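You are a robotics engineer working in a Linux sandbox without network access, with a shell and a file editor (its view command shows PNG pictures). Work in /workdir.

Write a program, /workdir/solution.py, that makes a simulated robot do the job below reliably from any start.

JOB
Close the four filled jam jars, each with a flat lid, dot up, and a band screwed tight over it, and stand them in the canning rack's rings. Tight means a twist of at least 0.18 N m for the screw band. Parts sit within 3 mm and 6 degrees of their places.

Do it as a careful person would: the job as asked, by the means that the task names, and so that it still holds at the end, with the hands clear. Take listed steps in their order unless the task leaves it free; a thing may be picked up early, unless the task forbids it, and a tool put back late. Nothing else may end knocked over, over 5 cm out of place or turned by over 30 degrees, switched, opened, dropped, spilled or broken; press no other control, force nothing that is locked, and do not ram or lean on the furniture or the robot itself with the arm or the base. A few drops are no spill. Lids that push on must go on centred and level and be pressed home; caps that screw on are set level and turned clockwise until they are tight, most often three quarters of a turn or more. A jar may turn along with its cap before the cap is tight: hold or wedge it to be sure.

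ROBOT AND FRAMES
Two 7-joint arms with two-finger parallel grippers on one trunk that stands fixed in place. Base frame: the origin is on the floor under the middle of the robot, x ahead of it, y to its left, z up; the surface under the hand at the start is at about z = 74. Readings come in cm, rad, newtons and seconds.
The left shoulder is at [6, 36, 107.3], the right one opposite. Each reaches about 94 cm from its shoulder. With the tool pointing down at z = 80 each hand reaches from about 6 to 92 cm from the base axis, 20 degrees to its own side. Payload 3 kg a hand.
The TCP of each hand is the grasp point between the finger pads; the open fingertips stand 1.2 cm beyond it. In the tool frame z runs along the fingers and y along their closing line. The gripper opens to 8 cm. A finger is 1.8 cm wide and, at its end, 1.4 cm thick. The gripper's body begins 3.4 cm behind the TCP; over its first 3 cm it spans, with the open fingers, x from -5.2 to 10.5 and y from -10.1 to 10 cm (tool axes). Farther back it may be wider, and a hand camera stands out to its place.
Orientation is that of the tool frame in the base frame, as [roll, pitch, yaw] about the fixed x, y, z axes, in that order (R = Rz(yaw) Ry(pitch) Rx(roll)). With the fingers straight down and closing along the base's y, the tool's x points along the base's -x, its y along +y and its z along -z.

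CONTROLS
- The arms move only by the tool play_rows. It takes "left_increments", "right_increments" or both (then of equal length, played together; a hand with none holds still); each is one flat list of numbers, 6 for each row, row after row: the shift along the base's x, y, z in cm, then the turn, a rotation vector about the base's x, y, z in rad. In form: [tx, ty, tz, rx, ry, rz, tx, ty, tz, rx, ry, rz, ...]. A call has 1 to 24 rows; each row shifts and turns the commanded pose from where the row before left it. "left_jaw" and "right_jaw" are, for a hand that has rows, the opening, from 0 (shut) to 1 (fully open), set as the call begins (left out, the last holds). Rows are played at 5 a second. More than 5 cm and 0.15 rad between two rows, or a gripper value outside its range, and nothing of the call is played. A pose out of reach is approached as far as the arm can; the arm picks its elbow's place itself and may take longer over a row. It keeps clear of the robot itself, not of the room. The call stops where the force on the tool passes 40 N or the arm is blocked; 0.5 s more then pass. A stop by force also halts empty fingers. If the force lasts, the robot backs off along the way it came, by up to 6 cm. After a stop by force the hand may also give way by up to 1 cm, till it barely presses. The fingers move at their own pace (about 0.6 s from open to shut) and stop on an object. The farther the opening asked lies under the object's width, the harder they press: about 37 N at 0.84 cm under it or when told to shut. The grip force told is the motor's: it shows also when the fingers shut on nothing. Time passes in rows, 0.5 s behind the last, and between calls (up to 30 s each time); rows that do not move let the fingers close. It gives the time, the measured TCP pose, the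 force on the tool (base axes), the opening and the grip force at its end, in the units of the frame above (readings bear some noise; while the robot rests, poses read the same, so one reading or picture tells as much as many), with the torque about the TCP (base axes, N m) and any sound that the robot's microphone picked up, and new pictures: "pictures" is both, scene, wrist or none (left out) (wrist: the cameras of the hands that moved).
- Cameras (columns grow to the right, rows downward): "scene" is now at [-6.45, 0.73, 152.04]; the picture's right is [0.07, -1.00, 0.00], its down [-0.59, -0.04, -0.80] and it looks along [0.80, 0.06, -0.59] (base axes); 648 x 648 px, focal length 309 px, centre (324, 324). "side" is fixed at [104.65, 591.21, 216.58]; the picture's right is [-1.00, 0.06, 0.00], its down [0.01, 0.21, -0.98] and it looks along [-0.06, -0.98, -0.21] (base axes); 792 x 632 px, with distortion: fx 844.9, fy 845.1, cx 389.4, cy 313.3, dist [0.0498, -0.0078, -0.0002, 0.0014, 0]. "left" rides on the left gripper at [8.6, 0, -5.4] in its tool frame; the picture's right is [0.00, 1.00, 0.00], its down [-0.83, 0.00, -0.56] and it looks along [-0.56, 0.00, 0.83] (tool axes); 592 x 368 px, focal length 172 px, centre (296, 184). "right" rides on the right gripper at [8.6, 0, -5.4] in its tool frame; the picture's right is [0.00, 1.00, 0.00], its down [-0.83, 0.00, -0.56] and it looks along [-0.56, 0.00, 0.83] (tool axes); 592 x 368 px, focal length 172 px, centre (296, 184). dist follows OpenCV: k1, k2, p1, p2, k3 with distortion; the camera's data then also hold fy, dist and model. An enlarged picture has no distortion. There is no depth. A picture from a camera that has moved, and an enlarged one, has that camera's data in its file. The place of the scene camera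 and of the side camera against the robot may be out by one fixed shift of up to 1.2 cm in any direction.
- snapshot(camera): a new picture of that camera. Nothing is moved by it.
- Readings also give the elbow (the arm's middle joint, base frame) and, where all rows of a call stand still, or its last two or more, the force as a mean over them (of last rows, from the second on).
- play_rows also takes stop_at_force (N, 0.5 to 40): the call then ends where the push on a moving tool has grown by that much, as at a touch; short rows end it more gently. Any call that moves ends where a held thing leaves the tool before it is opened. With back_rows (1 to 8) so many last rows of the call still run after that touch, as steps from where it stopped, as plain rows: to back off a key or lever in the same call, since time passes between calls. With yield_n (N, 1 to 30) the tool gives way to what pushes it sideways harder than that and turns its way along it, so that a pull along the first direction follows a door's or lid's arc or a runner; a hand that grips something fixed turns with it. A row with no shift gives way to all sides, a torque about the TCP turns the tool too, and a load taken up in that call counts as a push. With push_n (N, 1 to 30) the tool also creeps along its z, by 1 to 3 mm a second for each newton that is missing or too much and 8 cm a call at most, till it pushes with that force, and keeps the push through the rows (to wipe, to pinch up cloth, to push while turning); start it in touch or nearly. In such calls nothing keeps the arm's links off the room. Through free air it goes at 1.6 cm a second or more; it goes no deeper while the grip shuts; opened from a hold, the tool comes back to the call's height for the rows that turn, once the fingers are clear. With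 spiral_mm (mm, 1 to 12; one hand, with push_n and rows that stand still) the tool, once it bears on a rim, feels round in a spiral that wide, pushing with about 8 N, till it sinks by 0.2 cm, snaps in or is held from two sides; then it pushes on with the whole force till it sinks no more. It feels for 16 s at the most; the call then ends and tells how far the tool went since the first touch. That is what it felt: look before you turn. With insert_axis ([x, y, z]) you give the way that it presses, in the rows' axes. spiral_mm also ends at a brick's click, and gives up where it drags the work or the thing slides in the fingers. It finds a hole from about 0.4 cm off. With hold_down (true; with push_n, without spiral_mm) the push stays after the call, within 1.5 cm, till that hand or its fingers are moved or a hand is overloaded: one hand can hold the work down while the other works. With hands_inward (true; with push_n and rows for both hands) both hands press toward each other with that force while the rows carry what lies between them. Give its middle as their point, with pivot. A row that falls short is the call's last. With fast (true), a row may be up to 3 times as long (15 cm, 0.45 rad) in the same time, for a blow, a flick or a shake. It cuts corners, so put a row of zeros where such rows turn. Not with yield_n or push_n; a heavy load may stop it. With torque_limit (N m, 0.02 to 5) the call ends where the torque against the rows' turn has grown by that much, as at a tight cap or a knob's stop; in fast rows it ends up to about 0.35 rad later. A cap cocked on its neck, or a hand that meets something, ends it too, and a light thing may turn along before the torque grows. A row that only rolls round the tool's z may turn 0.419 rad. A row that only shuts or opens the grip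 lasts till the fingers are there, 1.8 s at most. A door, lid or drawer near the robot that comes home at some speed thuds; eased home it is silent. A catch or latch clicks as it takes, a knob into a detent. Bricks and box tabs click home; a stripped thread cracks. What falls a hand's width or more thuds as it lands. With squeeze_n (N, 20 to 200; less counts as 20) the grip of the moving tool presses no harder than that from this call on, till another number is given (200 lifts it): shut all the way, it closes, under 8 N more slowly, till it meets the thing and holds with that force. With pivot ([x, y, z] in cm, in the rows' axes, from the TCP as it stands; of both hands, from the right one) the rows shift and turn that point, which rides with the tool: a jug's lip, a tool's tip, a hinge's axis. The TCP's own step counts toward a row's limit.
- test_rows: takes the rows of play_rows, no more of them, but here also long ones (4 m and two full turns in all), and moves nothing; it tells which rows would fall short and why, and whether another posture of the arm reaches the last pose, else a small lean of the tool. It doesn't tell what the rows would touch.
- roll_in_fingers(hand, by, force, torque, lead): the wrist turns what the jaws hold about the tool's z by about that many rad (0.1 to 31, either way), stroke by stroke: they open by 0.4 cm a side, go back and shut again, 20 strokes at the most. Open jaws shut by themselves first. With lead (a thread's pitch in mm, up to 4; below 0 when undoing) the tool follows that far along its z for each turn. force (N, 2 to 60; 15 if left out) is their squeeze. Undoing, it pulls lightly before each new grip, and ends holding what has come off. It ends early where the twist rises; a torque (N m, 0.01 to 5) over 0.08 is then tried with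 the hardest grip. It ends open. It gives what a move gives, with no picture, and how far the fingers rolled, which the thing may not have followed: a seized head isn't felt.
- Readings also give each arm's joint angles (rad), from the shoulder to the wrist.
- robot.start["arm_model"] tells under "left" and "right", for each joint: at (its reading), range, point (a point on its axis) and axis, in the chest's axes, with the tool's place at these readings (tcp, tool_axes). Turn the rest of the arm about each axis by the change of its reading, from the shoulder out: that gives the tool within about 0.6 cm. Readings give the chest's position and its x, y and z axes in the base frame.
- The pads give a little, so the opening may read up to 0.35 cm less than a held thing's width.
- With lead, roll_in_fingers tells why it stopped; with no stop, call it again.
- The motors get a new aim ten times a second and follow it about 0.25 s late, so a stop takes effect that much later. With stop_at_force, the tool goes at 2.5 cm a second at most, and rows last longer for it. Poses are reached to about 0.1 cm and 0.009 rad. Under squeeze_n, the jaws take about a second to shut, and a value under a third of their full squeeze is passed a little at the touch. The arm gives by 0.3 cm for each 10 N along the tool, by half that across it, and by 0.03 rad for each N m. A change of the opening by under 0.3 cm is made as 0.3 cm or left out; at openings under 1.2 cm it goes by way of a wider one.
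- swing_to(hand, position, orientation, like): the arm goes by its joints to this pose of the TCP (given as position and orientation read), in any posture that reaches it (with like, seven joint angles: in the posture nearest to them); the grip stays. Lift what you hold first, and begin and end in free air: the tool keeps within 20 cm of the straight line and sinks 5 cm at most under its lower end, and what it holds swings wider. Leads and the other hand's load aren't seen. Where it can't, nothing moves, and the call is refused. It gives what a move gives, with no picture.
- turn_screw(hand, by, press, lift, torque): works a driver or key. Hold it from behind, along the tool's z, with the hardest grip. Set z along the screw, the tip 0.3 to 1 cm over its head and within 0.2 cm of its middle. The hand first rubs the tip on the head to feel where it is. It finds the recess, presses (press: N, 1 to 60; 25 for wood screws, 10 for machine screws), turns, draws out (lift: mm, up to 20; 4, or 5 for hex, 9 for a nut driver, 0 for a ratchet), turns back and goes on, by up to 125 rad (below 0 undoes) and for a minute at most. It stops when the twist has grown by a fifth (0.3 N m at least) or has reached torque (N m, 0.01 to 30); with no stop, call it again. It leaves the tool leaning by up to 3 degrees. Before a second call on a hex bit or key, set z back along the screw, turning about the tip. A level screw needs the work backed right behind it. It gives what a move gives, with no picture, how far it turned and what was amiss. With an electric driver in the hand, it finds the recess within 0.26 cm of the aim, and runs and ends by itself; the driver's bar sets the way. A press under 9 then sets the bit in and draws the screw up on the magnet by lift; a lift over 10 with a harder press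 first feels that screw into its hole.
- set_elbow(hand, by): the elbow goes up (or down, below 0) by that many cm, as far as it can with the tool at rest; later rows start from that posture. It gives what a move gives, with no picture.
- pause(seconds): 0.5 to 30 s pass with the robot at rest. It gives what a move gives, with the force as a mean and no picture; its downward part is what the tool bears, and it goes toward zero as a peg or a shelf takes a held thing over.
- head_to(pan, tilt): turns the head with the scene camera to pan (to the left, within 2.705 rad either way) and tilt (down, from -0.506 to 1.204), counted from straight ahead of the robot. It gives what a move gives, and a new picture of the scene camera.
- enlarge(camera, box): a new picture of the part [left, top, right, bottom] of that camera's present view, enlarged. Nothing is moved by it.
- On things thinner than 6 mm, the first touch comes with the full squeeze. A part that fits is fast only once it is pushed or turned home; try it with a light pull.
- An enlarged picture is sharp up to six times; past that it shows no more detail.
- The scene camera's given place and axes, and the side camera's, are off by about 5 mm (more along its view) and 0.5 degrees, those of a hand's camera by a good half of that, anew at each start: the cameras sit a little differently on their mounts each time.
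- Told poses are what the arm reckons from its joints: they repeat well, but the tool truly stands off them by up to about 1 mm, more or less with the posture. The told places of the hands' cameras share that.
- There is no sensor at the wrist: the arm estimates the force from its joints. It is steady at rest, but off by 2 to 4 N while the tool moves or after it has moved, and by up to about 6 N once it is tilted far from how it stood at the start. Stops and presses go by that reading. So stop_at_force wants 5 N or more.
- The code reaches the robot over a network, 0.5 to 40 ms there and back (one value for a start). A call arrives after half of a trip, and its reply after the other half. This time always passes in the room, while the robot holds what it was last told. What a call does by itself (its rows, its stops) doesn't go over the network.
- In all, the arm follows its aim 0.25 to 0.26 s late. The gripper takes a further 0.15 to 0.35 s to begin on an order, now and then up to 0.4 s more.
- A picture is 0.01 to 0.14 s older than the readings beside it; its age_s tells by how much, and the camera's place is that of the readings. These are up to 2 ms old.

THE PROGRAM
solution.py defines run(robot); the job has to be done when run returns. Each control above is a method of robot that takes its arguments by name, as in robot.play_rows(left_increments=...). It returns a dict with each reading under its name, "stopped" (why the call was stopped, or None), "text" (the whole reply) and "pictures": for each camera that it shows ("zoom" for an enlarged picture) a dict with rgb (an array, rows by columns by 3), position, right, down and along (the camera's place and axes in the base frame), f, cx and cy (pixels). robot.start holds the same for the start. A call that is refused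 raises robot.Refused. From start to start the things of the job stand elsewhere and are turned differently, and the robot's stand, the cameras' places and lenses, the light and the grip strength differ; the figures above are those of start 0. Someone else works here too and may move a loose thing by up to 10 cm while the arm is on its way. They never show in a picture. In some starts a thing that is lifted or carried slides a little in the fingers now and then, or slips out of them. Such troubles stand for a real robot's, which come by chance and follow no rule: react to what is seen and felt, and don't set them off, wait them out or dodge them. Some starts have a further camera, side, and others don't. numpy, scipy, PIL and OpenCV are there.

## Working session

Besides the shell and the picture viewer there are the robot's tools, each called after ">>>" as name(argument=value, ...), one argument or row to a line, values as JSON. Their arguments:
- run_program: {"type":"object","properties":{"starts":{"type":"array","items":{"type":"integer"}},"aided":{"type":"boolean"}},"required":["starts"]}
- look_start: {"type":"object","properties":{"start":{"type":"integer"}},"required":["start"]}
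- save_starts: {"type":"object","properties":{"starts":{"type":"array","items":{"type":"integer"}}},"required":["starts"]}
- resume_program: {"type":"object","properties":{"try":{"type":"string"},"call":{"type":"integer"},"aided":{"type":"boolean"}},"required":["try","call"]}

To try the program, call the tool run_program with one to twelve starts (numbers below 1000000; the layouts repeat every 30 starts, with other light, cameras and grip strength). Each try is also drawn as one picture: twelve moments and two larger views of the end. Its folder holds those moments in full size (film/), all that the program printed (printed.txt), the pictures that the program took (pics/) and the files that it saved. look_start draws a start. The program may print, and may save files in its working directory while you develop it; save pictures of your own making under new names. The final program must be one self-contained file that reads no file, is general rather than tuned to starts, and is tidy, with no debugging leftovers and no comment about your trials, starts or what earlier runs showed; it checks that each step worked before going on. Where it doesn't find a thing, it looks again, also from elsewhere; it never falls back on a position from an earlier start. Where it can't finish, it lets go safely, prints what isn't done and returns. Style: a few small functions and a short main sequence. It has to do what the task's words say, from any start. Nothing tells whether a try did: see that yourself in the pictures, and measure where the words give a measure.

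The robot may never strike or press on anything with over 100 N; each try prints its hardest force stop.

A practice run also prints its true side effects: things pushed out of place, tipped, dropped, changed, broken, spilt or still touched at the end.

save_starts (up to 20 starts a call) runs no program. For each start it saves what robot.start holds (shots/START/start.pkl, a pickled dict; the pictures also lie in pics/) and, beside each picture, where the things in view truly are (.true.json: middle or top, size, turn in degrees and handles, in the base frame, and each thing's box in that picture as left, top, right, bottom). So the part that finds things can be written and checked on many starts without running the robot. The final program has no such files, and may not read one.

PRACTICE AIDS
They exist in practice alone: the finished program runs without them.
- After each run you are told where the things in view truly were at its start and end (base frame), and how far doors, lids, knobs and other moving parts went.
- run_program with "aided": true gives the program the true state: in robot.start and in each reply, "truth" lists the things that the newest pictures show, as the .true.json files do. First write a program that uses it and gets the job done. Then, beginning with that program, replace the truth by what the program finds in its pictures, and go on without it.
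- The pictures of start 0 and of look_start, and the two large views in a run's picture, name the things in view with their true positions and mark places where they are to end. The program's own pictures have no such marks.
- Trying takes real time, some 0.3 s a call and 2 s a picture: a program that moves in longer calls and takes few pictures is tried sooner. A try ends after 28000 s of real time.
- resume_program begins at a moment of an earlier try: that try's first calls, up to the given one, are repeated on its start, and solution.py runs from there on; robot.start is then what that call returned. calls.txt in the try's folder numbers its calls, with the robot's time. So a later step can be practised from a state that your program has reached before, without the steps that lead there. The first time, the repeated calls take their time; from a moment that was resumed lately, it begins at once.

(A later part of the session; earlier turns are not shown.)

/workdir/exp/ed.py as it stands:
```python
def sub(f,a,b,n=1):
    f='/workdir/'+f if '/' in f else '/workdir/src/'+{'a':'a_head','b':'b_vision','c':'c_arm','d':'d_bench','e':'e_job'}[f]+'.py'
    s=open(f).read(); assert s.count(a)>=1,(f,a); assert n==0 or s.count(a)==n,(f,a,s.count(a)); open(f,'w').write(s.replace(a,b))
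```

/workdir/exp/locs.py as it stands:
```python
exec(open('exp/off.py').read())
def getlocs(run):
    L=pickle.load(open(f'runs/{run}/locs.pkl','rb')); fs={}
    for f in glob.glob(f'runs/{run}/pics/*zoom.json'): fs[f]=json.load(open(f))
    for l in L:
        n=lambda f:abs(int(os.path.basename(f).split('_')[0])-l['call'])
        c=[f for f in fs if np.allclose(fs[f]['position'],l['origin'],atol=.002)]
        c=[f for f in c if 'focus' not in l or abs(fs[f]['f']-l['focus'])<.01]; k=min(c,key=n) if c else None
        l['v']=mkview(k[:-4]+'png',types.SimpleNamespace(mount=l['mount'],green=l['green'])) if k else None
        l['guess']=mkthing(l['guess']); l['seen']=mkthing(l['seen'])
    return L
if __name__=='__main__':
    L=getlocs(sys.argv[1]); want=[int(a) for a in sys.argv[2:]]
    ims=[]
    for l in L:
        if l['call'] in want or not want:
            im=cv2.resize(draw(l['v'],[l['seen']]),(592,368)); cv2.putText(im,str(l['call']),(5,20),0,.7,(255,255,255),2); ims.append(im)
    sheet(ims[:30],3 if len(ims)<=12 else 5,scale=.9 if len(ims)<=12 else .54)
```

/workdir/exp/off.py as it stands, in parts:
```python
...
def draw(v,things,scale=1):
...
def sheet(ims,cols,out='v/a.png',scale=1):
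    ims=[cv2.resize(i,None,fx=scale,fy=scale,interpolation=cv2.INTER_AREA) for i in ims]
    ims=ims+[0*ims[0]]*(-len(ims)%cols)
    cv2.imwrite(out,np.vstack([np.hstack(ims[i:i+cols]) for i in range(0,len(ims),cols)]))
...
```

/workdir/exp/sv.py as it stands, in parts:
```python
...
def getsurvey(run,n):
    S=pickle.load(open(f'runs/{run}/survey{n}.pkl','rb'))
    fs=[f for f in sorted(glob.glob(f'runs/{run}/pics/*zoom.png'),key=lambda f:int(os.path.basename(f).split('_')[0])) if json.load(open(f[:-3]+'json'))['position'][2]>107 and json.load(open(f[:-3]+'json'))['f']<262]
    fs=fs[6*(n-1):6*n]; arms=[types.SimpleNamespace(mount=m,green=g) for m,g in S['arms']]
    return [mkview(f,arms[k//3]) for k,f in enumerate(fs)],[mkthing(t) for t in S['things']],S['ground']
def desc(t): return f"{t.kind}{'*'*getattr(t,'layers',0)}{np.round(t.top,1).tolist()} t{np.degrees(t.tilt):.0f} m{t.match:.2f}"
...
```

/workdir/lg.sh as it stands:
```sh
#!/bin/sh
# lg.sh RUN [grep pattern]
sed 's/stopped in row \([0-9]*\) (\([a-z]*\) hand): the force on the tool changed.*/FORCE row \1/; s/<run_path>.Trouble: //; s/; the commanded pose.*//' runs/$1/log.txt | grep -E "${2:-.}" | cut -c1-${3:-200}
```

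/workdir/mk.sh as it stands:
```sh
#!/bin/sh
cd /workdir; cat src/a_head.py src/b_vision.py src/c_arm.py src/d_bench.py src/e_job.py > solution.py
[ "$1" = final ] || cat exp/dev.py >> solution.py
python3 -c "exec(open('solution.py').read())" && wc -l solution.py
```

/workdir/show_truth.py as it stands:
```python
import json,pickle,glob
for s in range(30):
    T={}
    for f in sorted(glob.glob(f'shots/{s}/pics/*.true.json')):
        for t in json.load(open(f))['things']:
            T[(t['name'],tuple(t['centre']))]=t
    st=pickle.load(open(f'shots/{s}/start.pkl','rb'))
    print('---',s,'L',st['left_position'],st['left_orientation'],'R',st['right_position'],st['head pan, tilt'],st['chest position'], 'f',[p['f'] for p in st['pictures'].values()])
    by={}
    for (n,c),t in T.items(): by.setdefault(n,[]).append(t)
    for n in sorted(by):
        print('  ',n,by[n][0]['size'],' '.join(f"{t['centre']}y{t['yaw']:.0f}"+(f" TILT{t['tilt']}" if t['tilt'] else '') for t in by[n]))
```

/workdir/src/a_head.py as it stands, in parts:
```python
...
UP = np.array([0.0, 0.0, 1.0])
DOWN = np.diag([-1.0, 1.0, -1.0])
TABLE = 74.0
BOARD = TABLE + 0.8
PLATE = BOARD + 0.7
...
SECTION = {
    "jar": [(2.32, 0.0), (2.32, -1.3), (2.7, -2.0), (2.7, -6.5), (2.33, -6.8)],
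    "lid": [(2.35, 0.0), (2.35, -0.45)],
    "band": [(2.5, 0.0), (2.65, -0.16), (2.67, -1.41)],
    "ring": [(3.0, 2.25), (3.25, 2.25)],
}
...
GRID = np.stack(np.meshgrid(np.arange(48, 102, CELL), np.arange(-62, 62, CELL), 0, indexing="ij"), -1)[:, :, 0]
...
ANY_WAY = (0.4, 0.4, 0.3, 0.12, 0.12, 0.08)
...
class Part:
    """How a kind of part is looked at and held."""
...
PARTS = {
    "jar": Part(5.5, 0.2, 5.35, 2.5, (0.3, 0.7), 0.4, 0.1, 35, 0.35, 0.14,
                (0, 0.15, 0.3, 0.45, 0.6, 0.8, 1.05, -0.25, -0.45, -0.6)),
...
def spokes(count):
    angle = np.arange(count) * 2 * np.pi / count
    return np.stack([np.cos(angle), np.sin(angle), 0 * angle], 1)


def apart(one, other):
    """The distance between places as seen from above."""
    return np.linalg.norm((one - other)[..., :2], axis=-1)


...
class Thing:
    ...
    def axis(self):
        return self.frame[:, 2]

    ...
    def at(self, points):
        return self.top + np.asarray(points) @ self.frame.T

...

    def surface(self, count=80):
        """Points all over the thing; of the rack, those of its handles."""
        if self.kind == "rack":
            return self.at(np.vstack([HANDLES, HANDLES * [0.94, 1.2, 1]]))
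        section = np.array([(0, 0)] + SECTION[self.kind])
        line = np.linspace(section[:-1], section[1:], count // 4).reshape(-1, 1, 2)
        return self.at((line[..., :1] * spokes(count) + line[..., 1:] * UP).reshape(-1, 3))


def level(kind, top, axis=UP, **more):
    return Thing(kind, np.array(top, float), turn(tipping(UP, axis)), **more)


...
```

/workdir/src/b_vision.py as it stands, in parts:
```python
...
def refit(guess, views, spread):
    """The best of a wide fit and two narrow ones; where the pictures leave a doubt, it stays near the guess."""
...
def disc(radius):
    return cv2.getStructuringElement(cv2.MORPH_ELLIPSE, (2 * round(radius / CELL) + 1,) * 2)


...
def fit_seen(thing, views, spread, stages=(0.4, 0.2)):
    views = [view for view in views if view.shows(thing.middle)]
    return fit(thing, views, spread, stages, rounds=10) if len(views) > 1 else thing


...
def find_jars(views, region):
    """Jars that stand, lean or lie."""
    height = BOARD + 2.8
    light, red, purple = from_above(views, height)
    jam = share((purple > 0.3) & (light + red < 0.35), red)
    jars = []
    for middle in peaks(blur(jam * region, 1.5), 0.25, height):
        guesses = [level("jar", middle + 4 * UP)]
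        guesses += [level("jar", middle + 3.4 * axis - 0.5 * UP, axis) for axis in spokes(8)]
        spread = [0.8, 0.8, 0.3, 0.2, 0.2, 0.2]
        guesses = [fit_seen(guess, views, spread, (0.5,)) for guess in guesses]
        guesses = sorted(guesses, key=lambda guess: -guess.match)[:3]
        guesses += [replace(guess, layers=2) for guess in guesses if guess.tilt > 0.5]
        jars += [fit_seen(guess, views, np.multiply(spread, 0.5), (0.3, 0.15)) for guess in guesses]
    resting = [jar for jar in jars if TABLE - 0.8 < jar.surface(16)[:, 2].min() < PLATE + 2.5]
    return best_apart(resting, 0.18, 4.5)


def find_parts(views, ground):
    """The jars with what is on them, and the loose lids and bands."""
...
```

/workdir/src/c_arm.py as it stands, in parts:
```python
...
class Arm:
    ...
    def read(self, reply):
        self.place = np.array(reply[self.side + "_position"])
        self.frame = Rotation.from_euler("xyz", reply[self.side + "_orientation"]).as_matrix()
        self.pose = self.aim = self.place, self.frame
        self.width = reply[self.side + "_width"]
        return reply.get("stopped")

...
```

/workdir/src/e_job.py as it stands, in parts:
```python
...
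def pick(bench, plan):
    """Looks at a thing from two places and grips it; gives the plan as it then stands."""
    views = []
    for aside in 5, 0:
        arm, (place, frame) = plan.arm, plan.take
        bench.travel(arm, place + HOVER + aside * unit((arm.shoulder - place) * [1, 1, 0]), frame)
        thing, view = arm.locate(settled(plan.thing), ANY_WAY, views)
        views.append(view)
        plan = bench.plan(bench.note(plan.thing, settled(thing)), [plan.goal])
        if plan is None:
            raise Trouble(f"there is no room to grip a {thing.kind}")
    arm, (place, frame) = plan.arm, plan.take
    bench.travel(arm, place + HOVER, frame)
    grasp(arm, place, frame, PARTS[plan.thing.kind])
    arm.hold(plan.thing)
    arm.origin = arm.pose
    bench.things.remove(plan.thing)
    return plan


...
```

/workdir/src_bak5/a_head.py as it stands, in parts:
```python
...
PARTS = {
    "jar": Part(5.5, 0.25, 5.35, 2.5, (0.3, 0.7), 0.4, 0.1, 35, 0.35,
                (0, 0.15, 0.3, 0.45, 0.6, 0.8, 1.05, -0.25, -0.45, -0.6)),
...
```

```bash
cd /workdir && ./mk.sh && cat exp/sv.py exp/off.py; for r in 018_start20 018_start25 018_start19; do echo $r; ./lg.sh $r SURVEY 60 | cut -d' ' -f1 | tr '\n' ' '; echo; done; nproc
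```

```text
1122 solution.py
exec(open('exp/off.py').read())
def getsurvey(run,n):
    S=pickle.load(open(f'runs/{run}/survey{n}.pkl','rb'))
    fs=[f for f in sorted(glob.glob(f'runs/{run}/pics/*zoom.png'),key=lambda f:int(os.path.basename(f).split('_')[0])) if json.load(open(f[:-3]+'json'))['position'][2]>107 and json.load(open(f[:-3]+'json'))['f']<262]
    fs=fs[6*(n-1):6*n]; arms=[types.SimpleNamespace(mount=m,green=g) for m,g in S['arms']]
    return [mkview(f,arms[k//3]) for k,f in enumerate(fs)],[mkthing(t) for t in S['things']],S['ground']
def desc(t): return f"{t.kind}{'*'*getattr(t,'layers',0)}{np.round(t.top,1).tolist()} t{np.degrees(t.tilt):.0f} m{t.match:.2f}"
if __name__=='__main__':
    V,T,G=getsurvey(sys.argv[1],int(sys.argv[2])); print([v.f[-14:] for v in V])
    if len(sys.argv)>3: T=find_parts(V,G); print('; '.join(map(desc,T)))
    sheet([draw(v,[t for t in T if t.kind!='ring']) for v in V],3,scale=.9)
# offline helpers
import json,glob,time,sys,types
exec(open('src/a_head.py').read()); exec(open('src/b_vision.py').read())
np.set_printoptions(precision=3,suppress=True,linewidth=200)
def loadshot(f):
    c={k:(np.array(v) if isinstance(v,list) else v) for k,v in json.load(open(f[:-3]+'json')).items()}; c['rgb']=cv2.imread(f)[...,::-1].copy(); return c
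def mkarm(): return types.SimpleNamespace(mount=np.zeros(6),green=None)
def mkview(f,arm):
    s=loadshot(f); v=View(s,arm); v.rgb=s['rgb']; v.f=f; return v
def draw(v,things,scale=1):
    im=cv2.resize(v.rgb,None,fx=scale,fy=scale)[...,::-1].copy()
    for t in things:
        eye=(v.origin-t.top)@t.frame
        P,N,S=map(np.vstack,zip(*edges_of(t,eye))); uv=v.pixels(t.at(P)); 
        d=np.tanh(((v.tints(t.at(P-.12*N)[None])-v.tints(t.at(P+.12*N)[None]))[0]*S).sum(1))
        for (x,y),c in zip((uv+.5)*scale-.5,d):
            if abs(x)<5000 and abs(y)<5000: cv2.circle(im,(int(x*16),int(y*16)),16,(0,255,0) if c>.5 else (0,255,255) if c>.15 else (0,0,255),-1,cv2.LINE_AA,4)
        x,y=v.pixels(t.top)*scale
        if abs(x)<5000 and abs(y)<5000: cv2.putText(im,f'{t.kind}{t.match:.2f}',(int(x),int(y)),0,.45,(255,255,255))
    return im
def sheet(ims,cols,out='v/a.png',scale=1):
    ims=[cv2.resize(i,None,fx=scale,fy=scale,interpolation=cv2.INTER_AREA) for i in ims]
    ims=ims+[0*ims[0]]*(-len(ims)%cols)
    cv2.imwrite(out,np.vstack([np.hstack(ims[i:i+cols]) for i in range(0,len(ims),cols)]))
import os,pickle
def calib(arm,rack,vs):
    arm.mount=np.zeros(6)
    for gap,k in((.4,1),(.15,.5),(.05,.2)):
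        m=matcher(rack,vs,gap); ch=climb(m,k*np.array([.3,.3,0,0,0,.02,.2,.2,.2,.006,.006,.006]),30,180)
        rack=shifted(rack,ch); arm.mount=arm.mount+ch[6:]
    return rack
def loadrun(run):
    fs=sorted(glob.glob(f'runs/{run}/pics/*zoom.png'))
    if os.path.exists(f'runs/{run}/tags.txt'): tags=[json.loads(l) for l in open(f'runs/{run}/tags.txt')]
    else: tags=[json.loads(l[4:]) for l in open(f'runs/{run}/printed.txt') if l.startswith('PIC')]
    T={}
    for f in sorted(glob.glob(f'shots/{int(run.split("start")[1])%30}/pics/*.true.json')):
        for t in json.load(open(f))['things']: T[(t['name'],tuple(t['centre']))]=t
    T=list(T.values()); rk=[t for t in T if 'rack' in t['name']][0]
    arms={h:mkarm() for h in('left','right')}; V=[mkview(f,arms[t[1]]) for f,t in zip(fs,tags)]
    for v,t in zip(V,tags): v.tag=t
    cache=f'runs/{run}/cal.pkl'; C=pickle.load(open(cache,'rb')) if os.path.exists(cache) else {}
    for h,arm in arms.items():
        arm.green=[v for v in V if v.tag[:2]==['survey',h]][-1].balance()
        if h not in C:
            vs=[v for v in V if v.tag[:2]==['rack',h]]; vs=vs[:3]+vs[-1:]
            r=calib(arm,Thing('rack',np.r_[rk['centre'][:2],PLATE],turn([0,0,np.radians(rk['yaw'])])),vs); C[h]=(arm.mount,r.top-np.r_[rk['centre'][:2],PLATE])
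        arm.mount,arm.off=C[h]
    pickle.dump(C,open(cache,'wb'))
    return V,T,arms
RUNS=['013_start40','013_start57']+['014_start%d'%k for k in(36,49,55,44,58)]

def mkthing(d):
    d=dict(d)
    if 'lidded' in d: d['layers']=int(d.pop('lidded'))
    return Thing(**d)
018_start20
[48 [86 [289 [456 [599 [630 [661 [687 [720 [752 [787 
018_start25
[48 [217 [378 [513 [543 [605 [639 [679 [733 [770 
018_start19
[48 [182 [345 [374 [405 [446 [609 [637 [665 [710 [740 [772 [800 [828 
2
```

```bash
cd /workdir && cat > exp/t20.py <<'E'
import sys
args=sys.argv[1:]; __name__='x'
exec(open('exp/sv.py').read())
for a in args:
    run,n=a.split(':'); V,T,G=getsurvey(run,int(n)); t0=time.time()
    print(a,'OLD','; '.join(desc(t) for t in T if t.kind=='jar'))
    print('   NEW','; '.join(desc(t) for t in find_parts(V,G) if t.kind=='jar'),round(time.time()-t0))
E
python3 exp/t20.py 018_start20:1 018_start20:2 018_start20:6 018_start25:1 018_start25:5 018_start19:1 018_start19:4 018_start19:8 018_start6:1 018_start10:1 018_start16:1 018_start17:1 018_start27:1 018_start28:1; python3 show_truth.py 2>/dev/null | grep -E '^(6|10|13|16|17|19|20|25|27|28)\b' | cut -c1-260
```

```text
018_start20:1 OLD jar[82.9, 35.7, 81.6] t1 m0.67; jar[69.1, 46.6, 81.5] t2 m0.58; jar[63.9, 29.2, 81.7] t1 m0.52; jar[59.8, 42.0, 77.1] t80 m0.22
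   NEW jar[82.9, 35.7, 81.6] t1 m0.67; jar[69.1, 46.6, 81.5] t3 m0.58; jar[63.9, 29.2, 81.6] t1 m0.52; jar[50.6, 42.0, 76.9] t83 m0.37 22
018_start20:2 OLD jar[63.9, 29.2, 81.7] t1 m0.66; jar[69.1, 46.6, 81.5] t2 m0.64; jar[73.7, 33.4, 81.6] t1 m0.59; jar[56.0, 43.4, 74.8] t153 m0.26
   NEW jar[63.9, 29.2, 81.7] t1 m0.66; jar[69.1, 46.6, 81.5] t2 m0.64; jar[73.7, 33.4, 81.6] t1 m0.59; jar[56.1, 43.4, 74.9] t153 m0.39 38
018_start20:6 OLD jar**[79.7, 7.5, 82.5] t0 m2.00; jar**[79.7, 16.2, 82.4] t0 m2.00; jar[54.0, 41.5, 81.2] t21 m0.29
   NEW jar**[79.7, 7.5, 82.5] t0 m2.00; jar**[79.7, 16.2, 82.4] t0 m2.00; jar[50.5, 42.2, 76.8] t84 m0.43 24
018_start25:1 OLD jar[67.7, 19.4, 81.8] t1 m0.66; jar[81.4, 29.6, 81.7] t0 m0.65; jar[70.1, 28.4, 81.7] t2 m0.64; jar[50.7, 1.6, 76.8] t88 m0.27
   NEW jar[67.7, 19.4, 81.8] t1 m0.66; jar[81.4, 29.6, 81.7] t0 m0.66; jar[70.1, 28.4, 81.7] t2 m0.64; jar[50.7, 1.6, 76.8] t88 m0.43 24
018_start25:5 OLD jar**[79.9, 8.4, 82.3] t0 m2.00; jar**[80.1, -0.3, 82.2] t0 m2.00; jar**[72.2, -4.4, 81.8] t0 m2.00; jar[50.8, 1.5, 76.5] t91 m0.29
   NEW jar**[79.9, 8.4, 82.3] t0 m2.00; jar**[80.1, -0.3, 82.2] t0 m2.00; jar**[72.2, -4.4, 81.8] t0 m2.00; jar[50.8, 1.5, 76.5] t92 m0.45 38
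018_start19:1 OLD jar[77.5, 39.1, 81.7] t2 m0.71; jar[80.4, 31.0, 81.7] t1 m0.71; jar[69.8, 44.0, 81.7] t0 m0.67; jar[94.3, 42.3, 76.5] t91 m0.37
   NEW jar[77.5, 39.1, 81.7] t2 m0.71; jar[80.4, 31.0, 81.7] t1 m0.71; jar[69.8, 44.0, 81.7] t0 m0.67; jar[94.3, 42.3, 76.6] t91 m0.58 22
018_start19:4 OLD jar**[76.6, 16.0, 82.3] t0 m2.00; jar[69.8, 44.0, 81.7] t0 m0.69; jar[94.3, 42.3, 76.6] t90 m0.39; jar[58.6, -14.8, 77.9] t81 m0.31
   NEW jar**[76.6, 16.0, 82.3] t0 m2.00; jar[69.8, 44.0, 81.7] t0 m0.69; jar[94.3, 42.3, 76.5] t90 m0.62; jar**[58.2, -15.2, 77.8] t87 m0.52 25
018_start19:8 OLD jar**[76.6, 7.3, 82.4] t0 m2.00; jar**[76.6, 16.1, 82.4] t0 m2.00; jar[94.2, 42.2, 76.7] t91 m0.42; jar[58.6, -14.2, 77.9] t81 m0.32
   NEW jar**[76.6, 7.3, 82.4] t0 m2.00; jar**[76.6, 16.1, 82.4] t0 m2.00; jar[94.2, 42.2, 76.7] t91 m0.66; jar**[58.2, -14.7, 77.9] t86 m0.54 34
018_start6:1 OLD jar[75.4, 34.8, 81.7] t1 m0.67; jar[66.6, 30.7, 81.7] t0 m0.67; jar[74.3, 45.5, 81.7] t1 m0.64; jar[55.6, 22.0, 77.0] t89 m0.27
   NEW jar[75.4, 34.8, 81.7] t1 m0.67; jar[66.6, 30.7, 81.7] t0 m0.67; jar[74.3, 45.5, 81.7] t1 m0.65; jar[55.6, 22.0, 77.0] t89 m0.42 35
018_start10:1 OLD jar[82.9, 15.5, 81.7] t1 m0.66; jar[69.6, 22.0, 81.7] t1 m0.64; jar[57.0, 16.3, 81.3] t15 m0.52; jar[94.8, 26.9, 76.5] t91 m0.34
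   NEW jar[82.9, 15.5, 81.7] t1 m0.67; jar[69.5, 22.0, 81.7] t1 m0.64; jar[94.8, 26.9, 76.5] t91 m0.53; jar[57.0, 16.3, 81.3] t15 m0.52 23
018_start16:1 OLD jar[73.4, 34.4, 81.8] t2 m0.70; jar[81.9, 42.3, 81.7] t2 m0.64; jar[85.0, 24.0, 81.7] t3 m0.62; jar[56.0, 14.8, 77.0] t90 m0.30
   NEW jar[73.4, 34.4, 81.8] t2 m0.70; jar[81.9, 42.3, 81.7] t2 m0.64; jar[85.0, 24.0, 81.7] t3 m0.63; jar[56.0, 14.8, 77.0] t90 m0.48 26
018_start17:1 OLD jar[82.8, 34.4, 81.6] t1 m0.67; jar[74.1, 34.5, 81.6] t3 m0.63; jar[81.5, 23.9, 81.7] t1 m0.61; jar[56.1, 25.0, 76.9] t90 m0.27
   NEW jar[82.8, 34.4, 81.6] t1 m0.67; jar[74.1, 34.5, 81.6] t3 m0.63; jar[81.5, 23.9, 81.7] t1 m0.61; jar[56.1, 25.0, 76.8] t90 m0.42 24
018_start27:1 OLD jar[74.2, 25.6, 81.7] t0 m0.70; jar[85.8, 18.4, 81.7] t1 m0.57; jar[95.0, 26.7, 76.6] t91 m0.33; jar[50.9, 11.5, 76.7] t92 m0.21
   NEW jar[74.2, 25.6, 81.7] t0 m0.69; jar[85.8, 18.4, 81.7] t0 m0.58; jar[95.0, 26.7, 76.6] t91 m0.52; jar[50.9, 11.5, 76.7] t91 m0.33 26
018_start28:1 OLD jar[78.2, 27.6, 81.6] t1 m0.69; jar[69.1, 29.6, 81.6] t1 m0.66; jar[94.8, 28.3, 76.0] t95 m0.31; jar[51.7, 24.6, 76.7] t87 m0.23
   NEW jar[78.2, 27.6, 81.6] t1 m0.69; jar[69.1, 29.6, 81.7] t1 m0.66; jar[94.8, 28.2, 76.0] t94 m0.49; jar[51.7, 24.6, 77.0] t85 m0.37 20
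```

```bash
cd /workdir && python3 exp/sv.py 018_start20 2 >/dev/null; ./lg.sh 018_start20 | sed -n '1,22p' | cut -c1-150
```

```text
[36 t70] cal left [-0.1   0.16  0.13 -0.12  0.1   0.36] 0.4
[48 t96] cal right [-0.04  0.01 -0.72  0.06 -0.32 -0.45] 0.19
[48 t96] SURVEY rack [75.11 11.8  75.5 ] 0.66 jar[82.93, 35.73, 81.57] t1.2 m0.67; jar[69.07, 46.58, 81.52] t2.4 m0.58; jar[63.9, 29.19, 81.65] t1.1 m
[51 t96] PICK jar[82.93, 35.73, 81.57] t1.2 m0.67 left lean 0 to [65.5  -0.25 81.6 ] score 13.9
[53 t118]    seen jar[82.97, 35.71, 81.62] t0.1 m0.67 d [ 0.04 -0.02  0.04]  | err [-0.04, -0.19, 0.02] t0
[56 t119]    seen jar[82.91, 35.73, 81.66] t0.3 m0.69 d [-0.05  0.02  0.04]  | err [-0.08, -0.16, 0.06] t0
[61 t128] TROUBLE the fingers missed a jar
[61 t128] LETGO left [82.95 35.73 79.59] 0.0 the fingers missed a jar
[86 t174] SURVEY rack [75.11 11.79 75.5 ] 0.66 jar[63.94, 29.2, 81.73] t1.5 m0.66; jar[69.07, 46.55, 81.53] t2.1 m0.64; jar[73.7, 33.44, 81.6] t1.0 m0
[89 t174] PICK jar[73.7, 33.44, 81.6] t1.0 m0.59 left lean 0 to [65.25 -0.25 81.6 ] score 13.9
[91 t199]    seen jar[73.71, 33.53, 81.66] t0.1 m0.70 d [0.01 0.09 0.05]  | err [-0.1, -0.17, 0.06] t0
[94 t201]    seen jar[73.74, 33.47, 81.63] t0.1 m0.73 d [ 0.03 -0.06 -0.03]  | err [-0.06, -0.22, 0.03] t0
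[99 t209]   held left w 5.34 lean 0 at [73.74 33.49 79.39] miss [ 0.    0.02 -0.04]
[102 t213]    seen jar[65.15, -0.31, 89.15] t0.1 m0.48 d [-0.13 -0.03  0.03]  | err [-0.14, -0.1, 0.05] t0
[106 t221]   felt True [65.37 -0.28 79.41] sank 1.09 F [0.2, -1.6, 0.3]
[109 t224]    seen jar[65.3, -0.33, 81.64] t0.2 m0.73 d [ 0.05 -0.08  0.04]  | err [-0.11, -0.15, 0.04] t0
[116 t230] PICK lid[81.88, -4.64, 77.07] t0.9 m0.34 right lean 17 to [65.25 -0.25 81.88] score 8.1
[119 t237]    seen lid[81.95, -4.55, 76.91] t0.2 m0.94 d [ 0.07  0.09 -0.16]  | err [-0.05, -0.05, -0.07] t0
[122 t239]    seen lid[81.93, -4.54, 76.94] t0.6 m0.98 d [-0.02  0.01  0.03]  | err [-0.06, -0.04, -0.04] t0
[127 t247]   held right w 4.58 lean 17 at [81.65 -4.55 77.35] miss [-0.14  0.07 -0.01]
[130 t254]    seen jar[65.33, -0.28, 81.55] t0.0 m0.66 d [ 0.08 -0.03 -0.05]  | err [-0.07, -0.08, -0.05] t0
[131 t254]    seen lid[65.64, 3.22, 89.13] t0.3 m0.97 d [ 0.03 -0.12 -0.02]  | err [-0.06, 0.01, 0.05] t0
```

View /workdir/v/a.png

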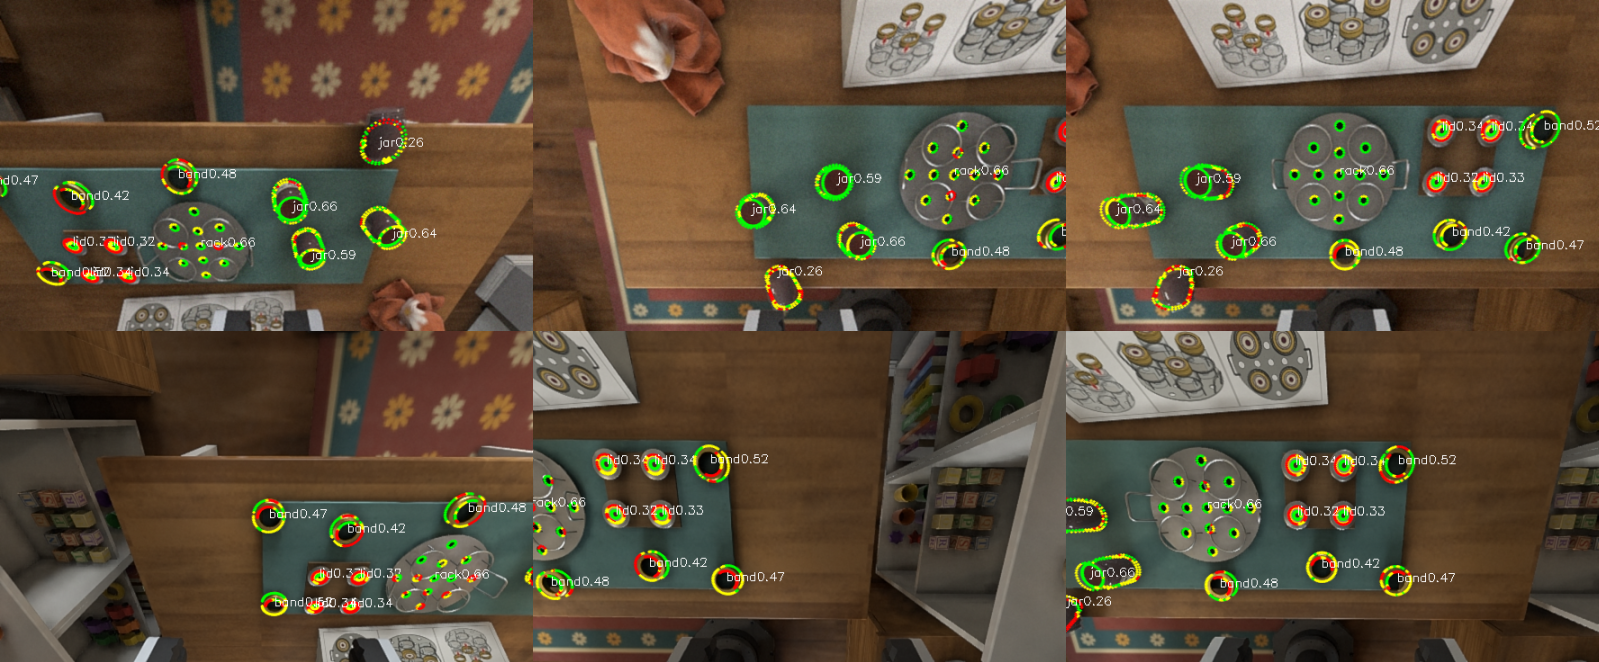

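```bash
cd /workdir && python3 - <<'E'
exec(open('exp/ed.py').read())
sub('b','''        guesses = [level("jar", middle + 4 * UP)]
        guesses += [level("jar", middle + 3.4 * axis - 0.5 * UP, axis) for axis in spokes(8)]
        spread = [0.8, 0.8, 0.3, 0.2, 0.2, 0.2]
        guesses = [fit_seen(guess, views, spread, (0.5,)) for guess in guesses]
        guesses = sorted(guesses, key=lambda guess: -guess.match)[:3]
        guesses += [replace(guess, layers=2) for guess in guesses if guess.tilt > 0.5]
        jars += [fit_seen(guess, views, np.multiply(spread, 0.5), (0.3, 0.15)) for guess in guesses]
''','''        standing = fit_seen(level("jar", middle + 4 * UP), views, [0.8, 0.8, 0.3, 0.2, 0.2, 0], (0.5,))
        lying = [level("jar", middle + 3.4 * axis - 0.5 * UP, axis) for axis in spokes(8)]
        lying = [fit_seen(jar, views, [0.9, 0.9, 0.4, 0, 0, 0.25], (0.5,)) for jar in lying]
        best = max(lying, key=lambda jar: jar.match)
        lying = best, level("jar", best.top - 6.8 * best.axis, -best.axis)
        for guess in [standing] + [replace(jar, layers=layers) for jar in lying for layers in (0, 2)]:
            jars.append(fit_seen(guess, views, [0.4, 0.4, 0.2, 0.08, 0.08, 0.1], (0.3, 0.15)))
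''')
E
cat > exp/t20.py <<'E'
import sys
args=sys.argv[1:]; __name__='x'
exec(open('exp/sv.py').read())
_ba=best_apart
def best_apart(things,least,room):
    r=_ba(things,least,room)
    if least==0.18:
        for j in r:
            if j.tilt>.15:
                o=[t for t in things if apart(t.middle,j.middle)<4.5 and t is not j]
                print('     ',desc(j),'| others',[(t.layers,round(float(np.degrees(np.arccos(np.clip(t.axis@j.axis,-1,1))))),round(float(t.match),2)) for t in sorted(o,key=lambda t:-t.match)[:4]])
    return r
for a in args:
    run,n=a.split(':'); V,T,G=getsurvey(run,int(n)); t0=time.time(); print(a)
    P=find_parts(V,G); print('      n',sum(t.kind=='jar' for t in P),round(time.time()-t0))
E
(python3 exp/t20.py 018_start20:{1,2,3,4,5,6,7} 018_start25:{1,2,3,4,5} > /tmp/o1 &  python3 exp/t20.py 018_start19:{1,4,8} 018_start6:1 018_start10:{1,2} 018_start16:1 018_start17:1 018_start27:{1,2} 018_start28:{1,2} > /tmp/o2; wait); cat /tmp/o1 /tmp/o2
```

```text
018_start20:1
      jar[50.6, 42.2, 76.5] t88 m0.37 | others [(0, 179, 0.29), (2, 6, 0.27), (2, 168, 0.22), (0, 102, 0.2)]
      n 4 22
018_start20:2
      jar[57.9, 43.1, 76.4] t114 m0.30 | others [(0, 156, 0.3), (2, 153, 0.21), (0, 104, 0.2), (2, 19, 0.2)]
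      n 4 31
018_start20:3
      jar[50.6, 42.1, 77.0] t84 m0.41 | others [(0, 171, 0.33), (2, 6, 0.26), (2, 176, 0.23)]
      jar[80.8, 17.6, 75.7] t97 m0.21 | others [(0, 90, 0.13)]
      n 4 32
018_start20:4
      jar[50.6, 42.2, 76.9] t85 m0.39 | others [(0, 173, 0.33), (0, 80, 0.24), (2, 6, 0.24), (2, 170, 0.22)]
      n 4 26
018_start20:5
      jar[50.6, 42.3, 76.6] t92 m0.38 | others [(0, 178, 0.28), (2, 14, 0.26), (0, 63, 0.24), (2, 175, 0.19)]
      n 3 35
018_start20:6
      jar[50.5, 42.2, 76.9] t83 m0.43 | others [(0, 176, 0.39), (0, 66, 0.28), (2, 3, 0.28), (2, 171, 0.22)]
      n 3 24
018_start20:7
      jar[50.8, 41.4, 77.4] t85 m0.33 | others [(0, 168, 0.25), (0, 78, 0.25), (2, 16, 0.22), (2, 169, 0.19)]
      n 3 34
018_start25:1
      jar[50.7, 1.7, 76.8] t88 m0.43 | others [(0, 176, 0.34), (2, 4, 0.28), (2, 175, 0.24), (0, 69, 0.18)]
      jar[88.0, 43.5, 76.3] t86 m0.18 | others [(0, 104, 0.13), (2, 13, 0.07)]
      n 4 29
018_start25:2
      jar[50.6, 1.7, 76.9] t86 m0.47 | others [(0, 177, 0.42), (2, 5, 0.25), (0, 72, 0.22), (2, 168, 0.21)]
      jar[81.8, 8.6, 75.8] t100 m0.28 | others [(2, 7, 0.15), (2, 168, 0.15), (0, 110, 0.08)]
      n 4 38
018_start25:3
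      jar[50.6, 1.8, 77.1] t84 m0.45 | others [(0, 176, 0.4), (2, 5, 0.26), (2, 174, 0.24), (0, 84, 0.18)]
      jar[81.9, 9.1, 75.9] t96 m0.26 | others [(0, 94, 0.16), (2, 23, 0.15), (2, 175, 0.14)]
      n 4 37
018_start25:4
      jar[50.8, 1.8, 76.9] t86 m0.43 | others [(0, 177, 0.38), (2, 11, 0.23), (0, 76, 0.22), (2, 169, 0.21)]
      jar**[73.8, -6.7, 78.6] t87 m0.31 | others [(0, 167, 0.24), (0, 2, 0.24), (2, 139, 0.18)]
      jar[82.1, 9.0, 76.0] t99 m0.25 | others [(2, 7, 0.15), (2, 171, 0.14), (0, 101, 0.12)]
      n 4 40
018_start25:5
      jar[50.7, 1.5, 76.6] t90 m0.45 | others [(0, 170, 0.39), (2, 7, 0.27), (2, 173, 0.21), (0, 66, 0.19)]
      jar[69.8, -2.4, 76.3] t110 m0.30 | others [(0, 173, 0.27), (2, 25, 0.22), (2, 147, 0.16)]
      jar[81.8, 8.8, 75.8] t98 m0.28 | others [(0, 177, 0.22), (2, 175, 0.15), (0, 100, 0.12)]
      jar[94.5, 48.4, 76.6] t89 m0.20 | others [(0, 176, 0.16), (2, 3, 0.13), (2, 169, 0.08)]
      n 4 45
018_start19:1
      jar[94.2, 42.2, 76.7] t90 m0.58 | others [(2, 4, 0.31), (0, 167, 0.3), (2, 164, 0.26), (0, 81, 0.24)]
      jar[92.9, 57.3, 76.6] t86 m0.25 | others [(0, 171, 0.24), (0, 120, 0.2), (2, 168, 0.11)]
      n 4 26
018_start19:4
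      jar[94.3, 42.3, 76.6] t89 m0.62 | others [(0, 177, 0.45), (2, 2, 0.33), (2, 179, 0.21)]
      jar**[58.2, -15.2, 77.8] t87 m0.52 | others [(0, 170, 0.47), (0, 8, 0.44), (2, 170, 0.31)]
      jar[90.4, 53.3, 75.9] t104 m0.36 | others [(0, 170, 0.3), (2, 166, 0.25), (2, 8, 0.24), (0, 77, 0.11)]
      n 4 36
018_start19:8
      jar[94.2, 42.2, 76.7] t91 m0.66 | others [(0, 177, 0.48), (2, 2, 0.35), (2, 171, 0.21)]
      jar**[58.2, -14.7, 77.9] t87 m0.54 | others [(0, 168, 0.47), (0, 9, 0.46), (2, 170, 0.34), (0, 81, 0.28)]
      jar[94.6, 53.3, 76.1] t95 m0.23 | others [(0, 60, 0.17), (0, 169, 0.16), (2, 31, 0.15)]
      jar[75.2, 2.0, 76.6] t90 m0.20 | others [(0, 96, 0.16), (0, 178, 0.14), (2, 169, 0.13)]
      n 4 36
018_start6:1
      jar[55.6, 22.0, 77.0] t89 m0.42 | others [(0, 177, 0.36), (2, 1, 0.21), (2, 174, 0.2), (0, 81, 0.2)]
      jar[58.6, 30.3, 76.0] t96 m0.19 | others []
      n 4 39
018_start10:1
      jar[94.8, 26.9, 76.5] t91 m0.53 | others [(0, 173, 0.31), (2, 8, 0.28), (0, 101, 0.21), (2, 169, 0.15)]
      jar[57.0, 16.3, 81.3] t15 m0.52 | others [(0, 122, 0.33), (0, 50, 0.32), (2, 119, 0.29), (2, 61, 0.23)]
      n 4 26
018_start10:2
      jar[94.7, 26.8, 76.7] t89 m0.56 | others [(0, 178, 0.4), (2, 9, 0.27), (0, 97, 0.22), (2, 174, 0.16)]
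      jar[57.0, 16.3, 81.2] t15 m0.54 | others [(0, 54, 0.34), (2, 123, 0.3), (0, 101, 0.26), (2, 63, 0.23)]
      n 4 25
018_start16:1
      jar[56.0, 14.8, 77.0] t90 m0.47 | others [(0, 179, 0.41), (2, 5, 0.25), (2, 164, 0.24), (0, 77, 0.21)]
      jar[58.7, 35.9, 76.7] t83 m0.20 | others [(0, 96, 0.19), (0, 170, 0.17), (2, 171, 0.12), (2, 5, 0.11)]
      n 4 33
018_start17:1
      jar[56.1, 25.0, 76.9] t90 m0.42 | others [(0, 177, 0.31), (2, 1, 0.24), (2, 172, 0.19), (0, 73, 0.18)]
      n 4 34
018_start27:1
      jar[95.0, 26.7, 76.5] t93 m0.52 | others [(2, 2, 0.28), (0, 171, 0.27), (2, 170, 0.19), (0, 105, 0.19)]
      jar[50.9, 11.5, 76.6] t92 m0.33 | others [(2, 4, 0.24), (0, 178, 0.17), (2, 173, 0.16), (0, 99, 0.15)]
      n 4 29
018_start27:2
      jar[95.0, 26.7, 76.4] t94 m0.47 | others [(2, 1, 0.28), (2, 171, 0.17), (0, 118, 0.16)]
      jar[50.9, 11.6, 76.6] t91 m0.42 | others [(0, 173, 0.35), (2, 179, 0.2), (0, 65, 0.19), (2, 10, 0.18)]
      n 4 35
018_start28:1
      jar[94.8, 28.2, 76.1] t94 m0.49 | others [(0, 176, 0.28), (2, 2, 0.25), (0, 62, 0.24), (2, 176, 0.18)]
      jar[51.8, 24.7, 76.9] t86 m0.36 | others [(0, 176, 0.26), (2, 8, 0.23), (0, 66, 0.2), (2, 172, 0.19)]
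      n 4 24
018_start28:2
      jar[94.8, 28.0, 76.3] t92 m0.55 | others [(0, 179, 0.38), (2, 5, 0.28), (2, 179, 0.2)]
      jar[51.5, 24.9, 76.3] t94 m0.37 | others [(0, 175, 0.27), (0, 63, 0.2), (2, 8, 0.19), (2, 172, 0.19)]
      n 4 30
```

```bash
cd /workdir && cat > /tmp/v.py <<'E'
__name__='x'
exec(open('exp/sv.py').read())
ims=[]
for run,n in ('018_start19',4),('018_start25',5),('018_start16',1):
    V,T,G=getsurvey(run,n); board = np.uint8(G == np.float32(BOARD))
    region = (cv2.dilate(board, disc(13.0)) > 0) & (G < PLATE) & (GRID[..., 0] > 51)
    J=find_jars(V,region); ims+=[draw(V[1],J),draw(V[0],J)]
sheet(ims,2,scale=1)
E
python3 /tmp/v.py
```

```text
(no output)
```

View /workdir/v/a.png

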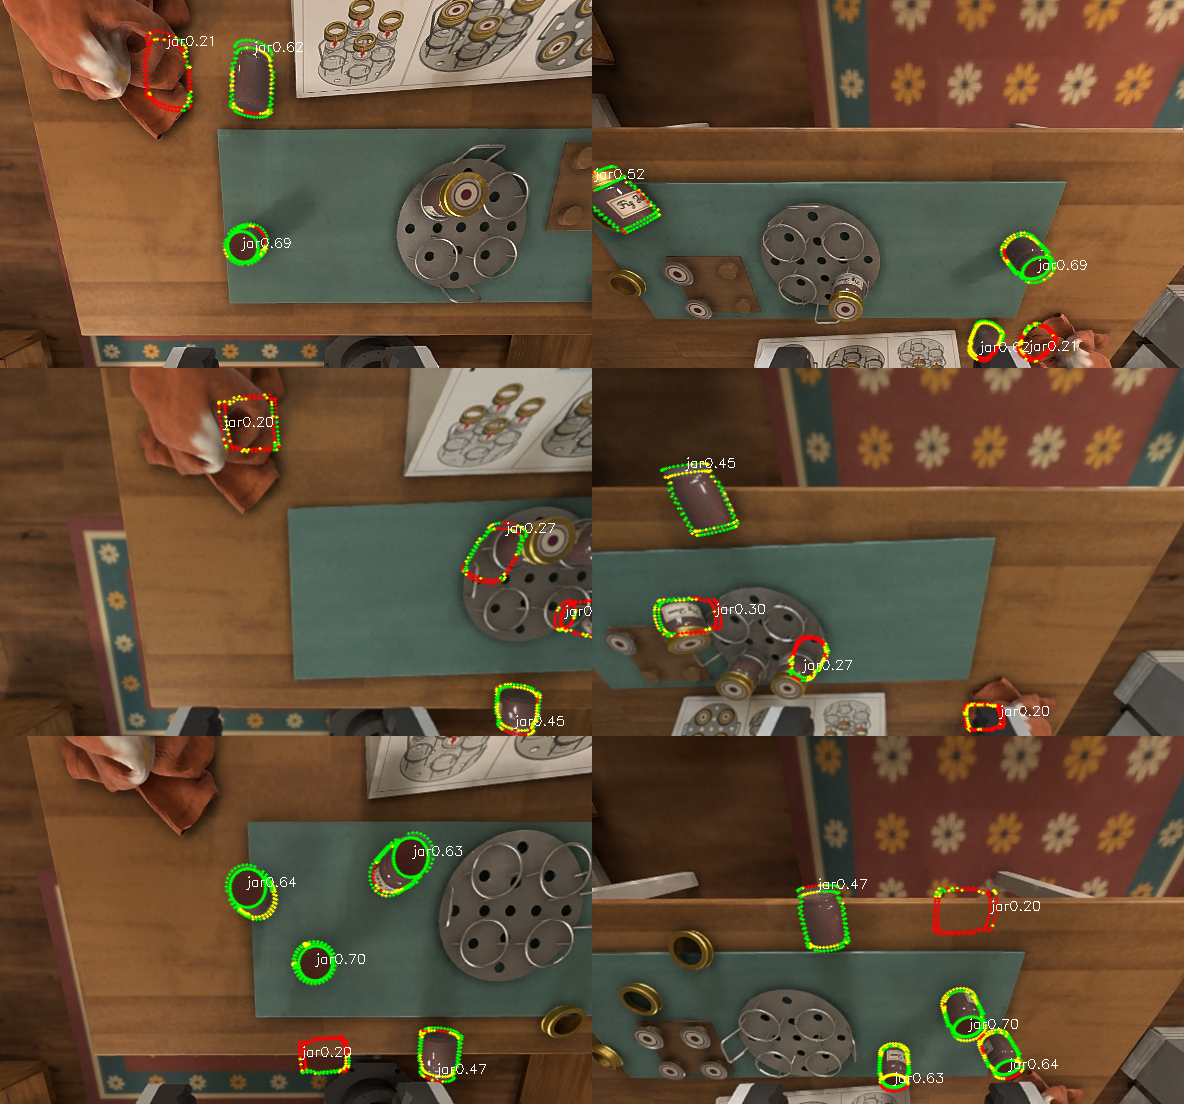

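```bash
cd /workdir && cat > /tmp/v.py <<'E'
__name__='x'
exec(open('exp/locs.py').read())
for run in sorted(glob.glob('runs/018_*'))+sorted(glob.glob('runs/017_*')):
    run=run[5:]
    try: L=getlocs(run)
    except Exception as e: continue
    prev=None
    for l in L:
        g=l['seen']
        if g.kind=='jar' and g.tilt>1 and g.top[2]<79 and tuple(l['spread'])==ANY_WAY and l['v'] is not None:
            V=[l['v']]+([prev['v']] if prev and l['call']-prev['call']<=5 else [])
            a=refit(g,V,ANY_WAY); b=refit(level('jar',a.top-6.8*a.axis,-a.axis,layers=a.layers),V,ANY_WAY)
            tr=[t for t in l['truth'] if 'jam jar' in t['name']]
            print(run,l['call'],len(V),np.round(a.top,1),round(a.match,2),'flipped',round(b.match,2),'err',np.round(a.middle-tr[0]['centre'],2) if tr else None); prev=l
E
python3 /tmp/v.py
```

```text
018_start10 589 1 [94.8 27.  76.8] 0.63 flipped 0.35 err [-0.11  0.04  0.05]
018_start10 592 2 [94.7 27.  76.7] 0.62 flipped 0.36 err [-0.13  0.04  0.04]
018_start10 610 1 [65.6 28.5 77.5] 0.75 flipped 0.51 err [-0.12  0.01  0.02]
018_start10 613 2 [65.5 28.5 77.5] 0.75 flipped 0.49 err [-0.15  0.01  0.03]
018_start10 655 1 [65.6 28.5 77.6] 0.75 flipped 0.51 err [-0.08 -0.    0.04]
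018_start10 658 2 [65.5 28.5 77.6] 0.75 flipped 0.49 err [-0.13  0.04  0.07]
018_start10 700 1 [65.6 28.4 77.5] 0.75 flipped 0.51 err [-0.1  -0.04  0.07]
018_start10 703 2 [65.5 28.5 77.5] 0.74 flipped 0.49 err [-0.19 -0.    0.13]
018_start10 745 1 [65.6 28.3 77.5] 0.74 flipped 0.5 err [-0.04  0.01  0.08]
018_start10 748 2 [65.5 28.4 77.5] 0.74 flipped 0.49 err [-0.12  0.04  0.13]
018_start10 794 1 [65.6 28.3 77.5] 0.69 flipped 0.44 err [-0.12 -0.08  0.07]
018_start10 797 2 [65.6 28.3 77.5] 0.73 flipped 0.46 err [-0.12 -0.07  0.07]
018_start10 839 1 [65.6 28.2 77.5] 0.74 flipped 0.5 err [-0.08 -0.07  0.06]
018_start10 842 2 [65.6 28.2 77.5] 0.75 flipped 0.49 err [-0.12 -0.05  0.08]
018_start16 660 1 [56.  14.6 76.7] 0.7 flipped 0.5 err [-0.04 -0.02  0.07]
018_start16 663 2 [55.9 14.7 76.7] 0.69 flipped 0.49 err [-0.1   0.    0.12]
018_start17 531 1 [55.9 24.9 76.6] 0.68 flipped 0.51 err [ 0.03 -0.04 -0.03]
018_start17 534 2 [55.9 24.9 76.6] 0.66 flipped 0.45 err [-0.05 -0.01  0.01]
018_start19 349 1 [ 58.1 -15.2  78.9] 0.21 flipped 0.26 err [-0.37  0.05  0.86]
018_start19 409 1 [ 58.  -15.1  78.5] 0.3 flipped 0.31 err [-0.43  0.07  0.49]
018_start19 413 2 [ 57.9 -15.   78.6] 0.32 flipped 0.29 err [-0.49  0.07  0.53]
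018_start19 640 1 [ 58.2 -14.9  78.9] 0.21 flipped 0.24 err [-0.3   0.07  0.9 ]
018_start19 672 1 [ 57.8 -14.3  78.5] 0.33 flipped 0.34 err [-0.55  0.2   0.53]
018_start19 775 1 [ 58.1 -14.4  79. ] 0.21 flipped 0.26 err [-0.37  0.01  0.93]
018_start19 803 1 [ 58.1 -14.4  79. ] 0.21 flipped 0.27 err [-0.33  0.05  0.94]
018_start20 602 1 [50.5 42.3 76.7] 0.69 flipped 0.46 err [-0.14 -0.12  0.06]
018_start20 692 1 [50.6 42.2 76.6] 0.72 flipped 0.48 err [-0.06 -0.2  -0.03]
018_start20 727 1 [51.2 42.9 75.3] 0.34 flipped 0.36 err [ 0.5  -0.13 -0.55]
018_start20 759 1 [50.7 42.2 76.6] 0.65 flipped 0.43 err [ 0.03 -0.2  -0.02]
018_start20 762 2 [50.7 42.2 76.6] 0.54 flipped 0.33 err [ 0.01 -0.21  0.  ]
018_start25 610 1 [50.6  1.6 76.7] 0.53 flipped 0.38 err [-0.19  0.11  0.12]
018_start25 613 2 [50.6  1.6 76.7] 0.45 flipped 0.33 err [-0.17  0.12  0.1 ]
018_start25 645 1 [50.6  1.3 76.7] 0.4 flipped 0.31 err [-0.11 -0.11  0.16]
018_start25 653 1 [50.8  2.  76. ] 0.39 flipped 0.31 err [ 0.11  0.19 -0.31]
018_start25 683 1 [ 60.4 -18.5  77.2] 0.3 flipped 0.3 err [ 0.64  0.11 -0.17]
018_start25 686 2 [ 59.8 -18.6  77.6] 0.29 flipped 0.34 err [ 0.05 -0.    0.41]
018_start25 737 1 [50.8  1.4 76.7] 0.68 flipped 0.45 err [ 0.07 -0.03  0.06]
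018_start25 744 1 [50.6  1.5 76.9] 0.4 flipped 0.34 err [-0.16  0.12  0.14]
018_start27 657 1 [50.8 11.5 76.6] 0.67 flipped 0.46 err [ 0.02  0.06 -0.04]
018_start27 660 2 [50.8 11.5 76.6] 0.65 flipped 0.4 err [-0.01  0.06 -0.01]
018_start27 706 1 [50.9 11.5 76.6] 0.69 flipped 0.45 err [-0.09  0.04  0.02]
018_start27 709 2 [50.9 11.5 76.6] 0.67 flipped 0.41 err [-0.1   0.02  0.01]
018_start28 377 1 [51.6 24.7 76.6] 0.64 flipped 0.43 err [ 0.07 -0.01  0.01]
018_start28 380 2 [51.5 24.7 76.6] 0.65 flipped 0.4 err [ 0.02 -0.01  0.04]
018_start28 571 1 [94.7 28.1 76.8] 0.58 flipped 0.32 err [0.03 0.19 0.1 ]
018_start28 575 2 [94.7 28.1 76.7] 0.54 flipped 0.31 err [0.02 0.18 0.07]
018_start28 595 1 [65.6 30.5 77.4] 0.7 flipped 0.45 err [ 0.08  0.16 -0.  ]
018_start28 598 2 [65.5 30.6 77.4] 0.71 flipped 0.44 err [0.02 0.17 0.04]
018_start6 382 1 [55.5 22.1 76.5] 0.67 flipped 0.45 err [-0.16  0.03 -0.06]
018_start6 385 2 [55.4 22.  76.5] 0.67 flipped 0.45 err [-0.17  0.01 -0.06]
017_start13 507 1 [51.2 14.7 76.7] 0.73 flipped 0.52 err [0.01 0.1  0.08]
017_start13 510 2 [51.2 14.7 76.7] 0.72 flipped 0.47 err [0.02 0.07 0.07]
```

```bash
cd /workdir && python3 - <<'E'
exec(open('exp/ed.py').read())
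sub('b','lying = best, level("jar", best.top - 6.8 * best.axis, -best.axis)\n        for guess in [standing] + [replace(jar, layers=layers) for jar in lying for layers in (0, 2)]:','for guess in [standing] + [replace(jar, layers=layers) for jar in (best, best.reversed()) for layers in (0, 2)]:')
sub('b','    resting = [jar for jar in jars if TABLE - 0.8 < jar.surface(16)[:, 2].min() < PLATE + 2.5]\n    return best_apart(resting, 0.18, 4.5)','    resting = [jar for jar in jars if jar.tilt < 1.8 and TABLE - 0.8 < jar.surface(16)[:, 2].min() < PLATE + 2.5]\n    return best_apart(resting, 0.27, 4.5)')
sub('a','''    def surface(''','''    def reversed(self):
        """The thing in the same place, end over end."""
        return replace(self, top=self.at(SECTION[self.kind][-1][1] * UP), frame=self.frame @ DOWN)

    def surface(''')
sub('a','Part(5.5, 0.2,','Part(5.5, 0.25,')
sub('e','''        views.append(view)
''','''        views.append(view)
        if thing.tilt > 1 and (other := refit(thing.reversed(), views, ANY_WAY)).match > thing.match + 0.08:
            thing = other
''')
E
./mk.sh
```

```text
1127 solution.py
```

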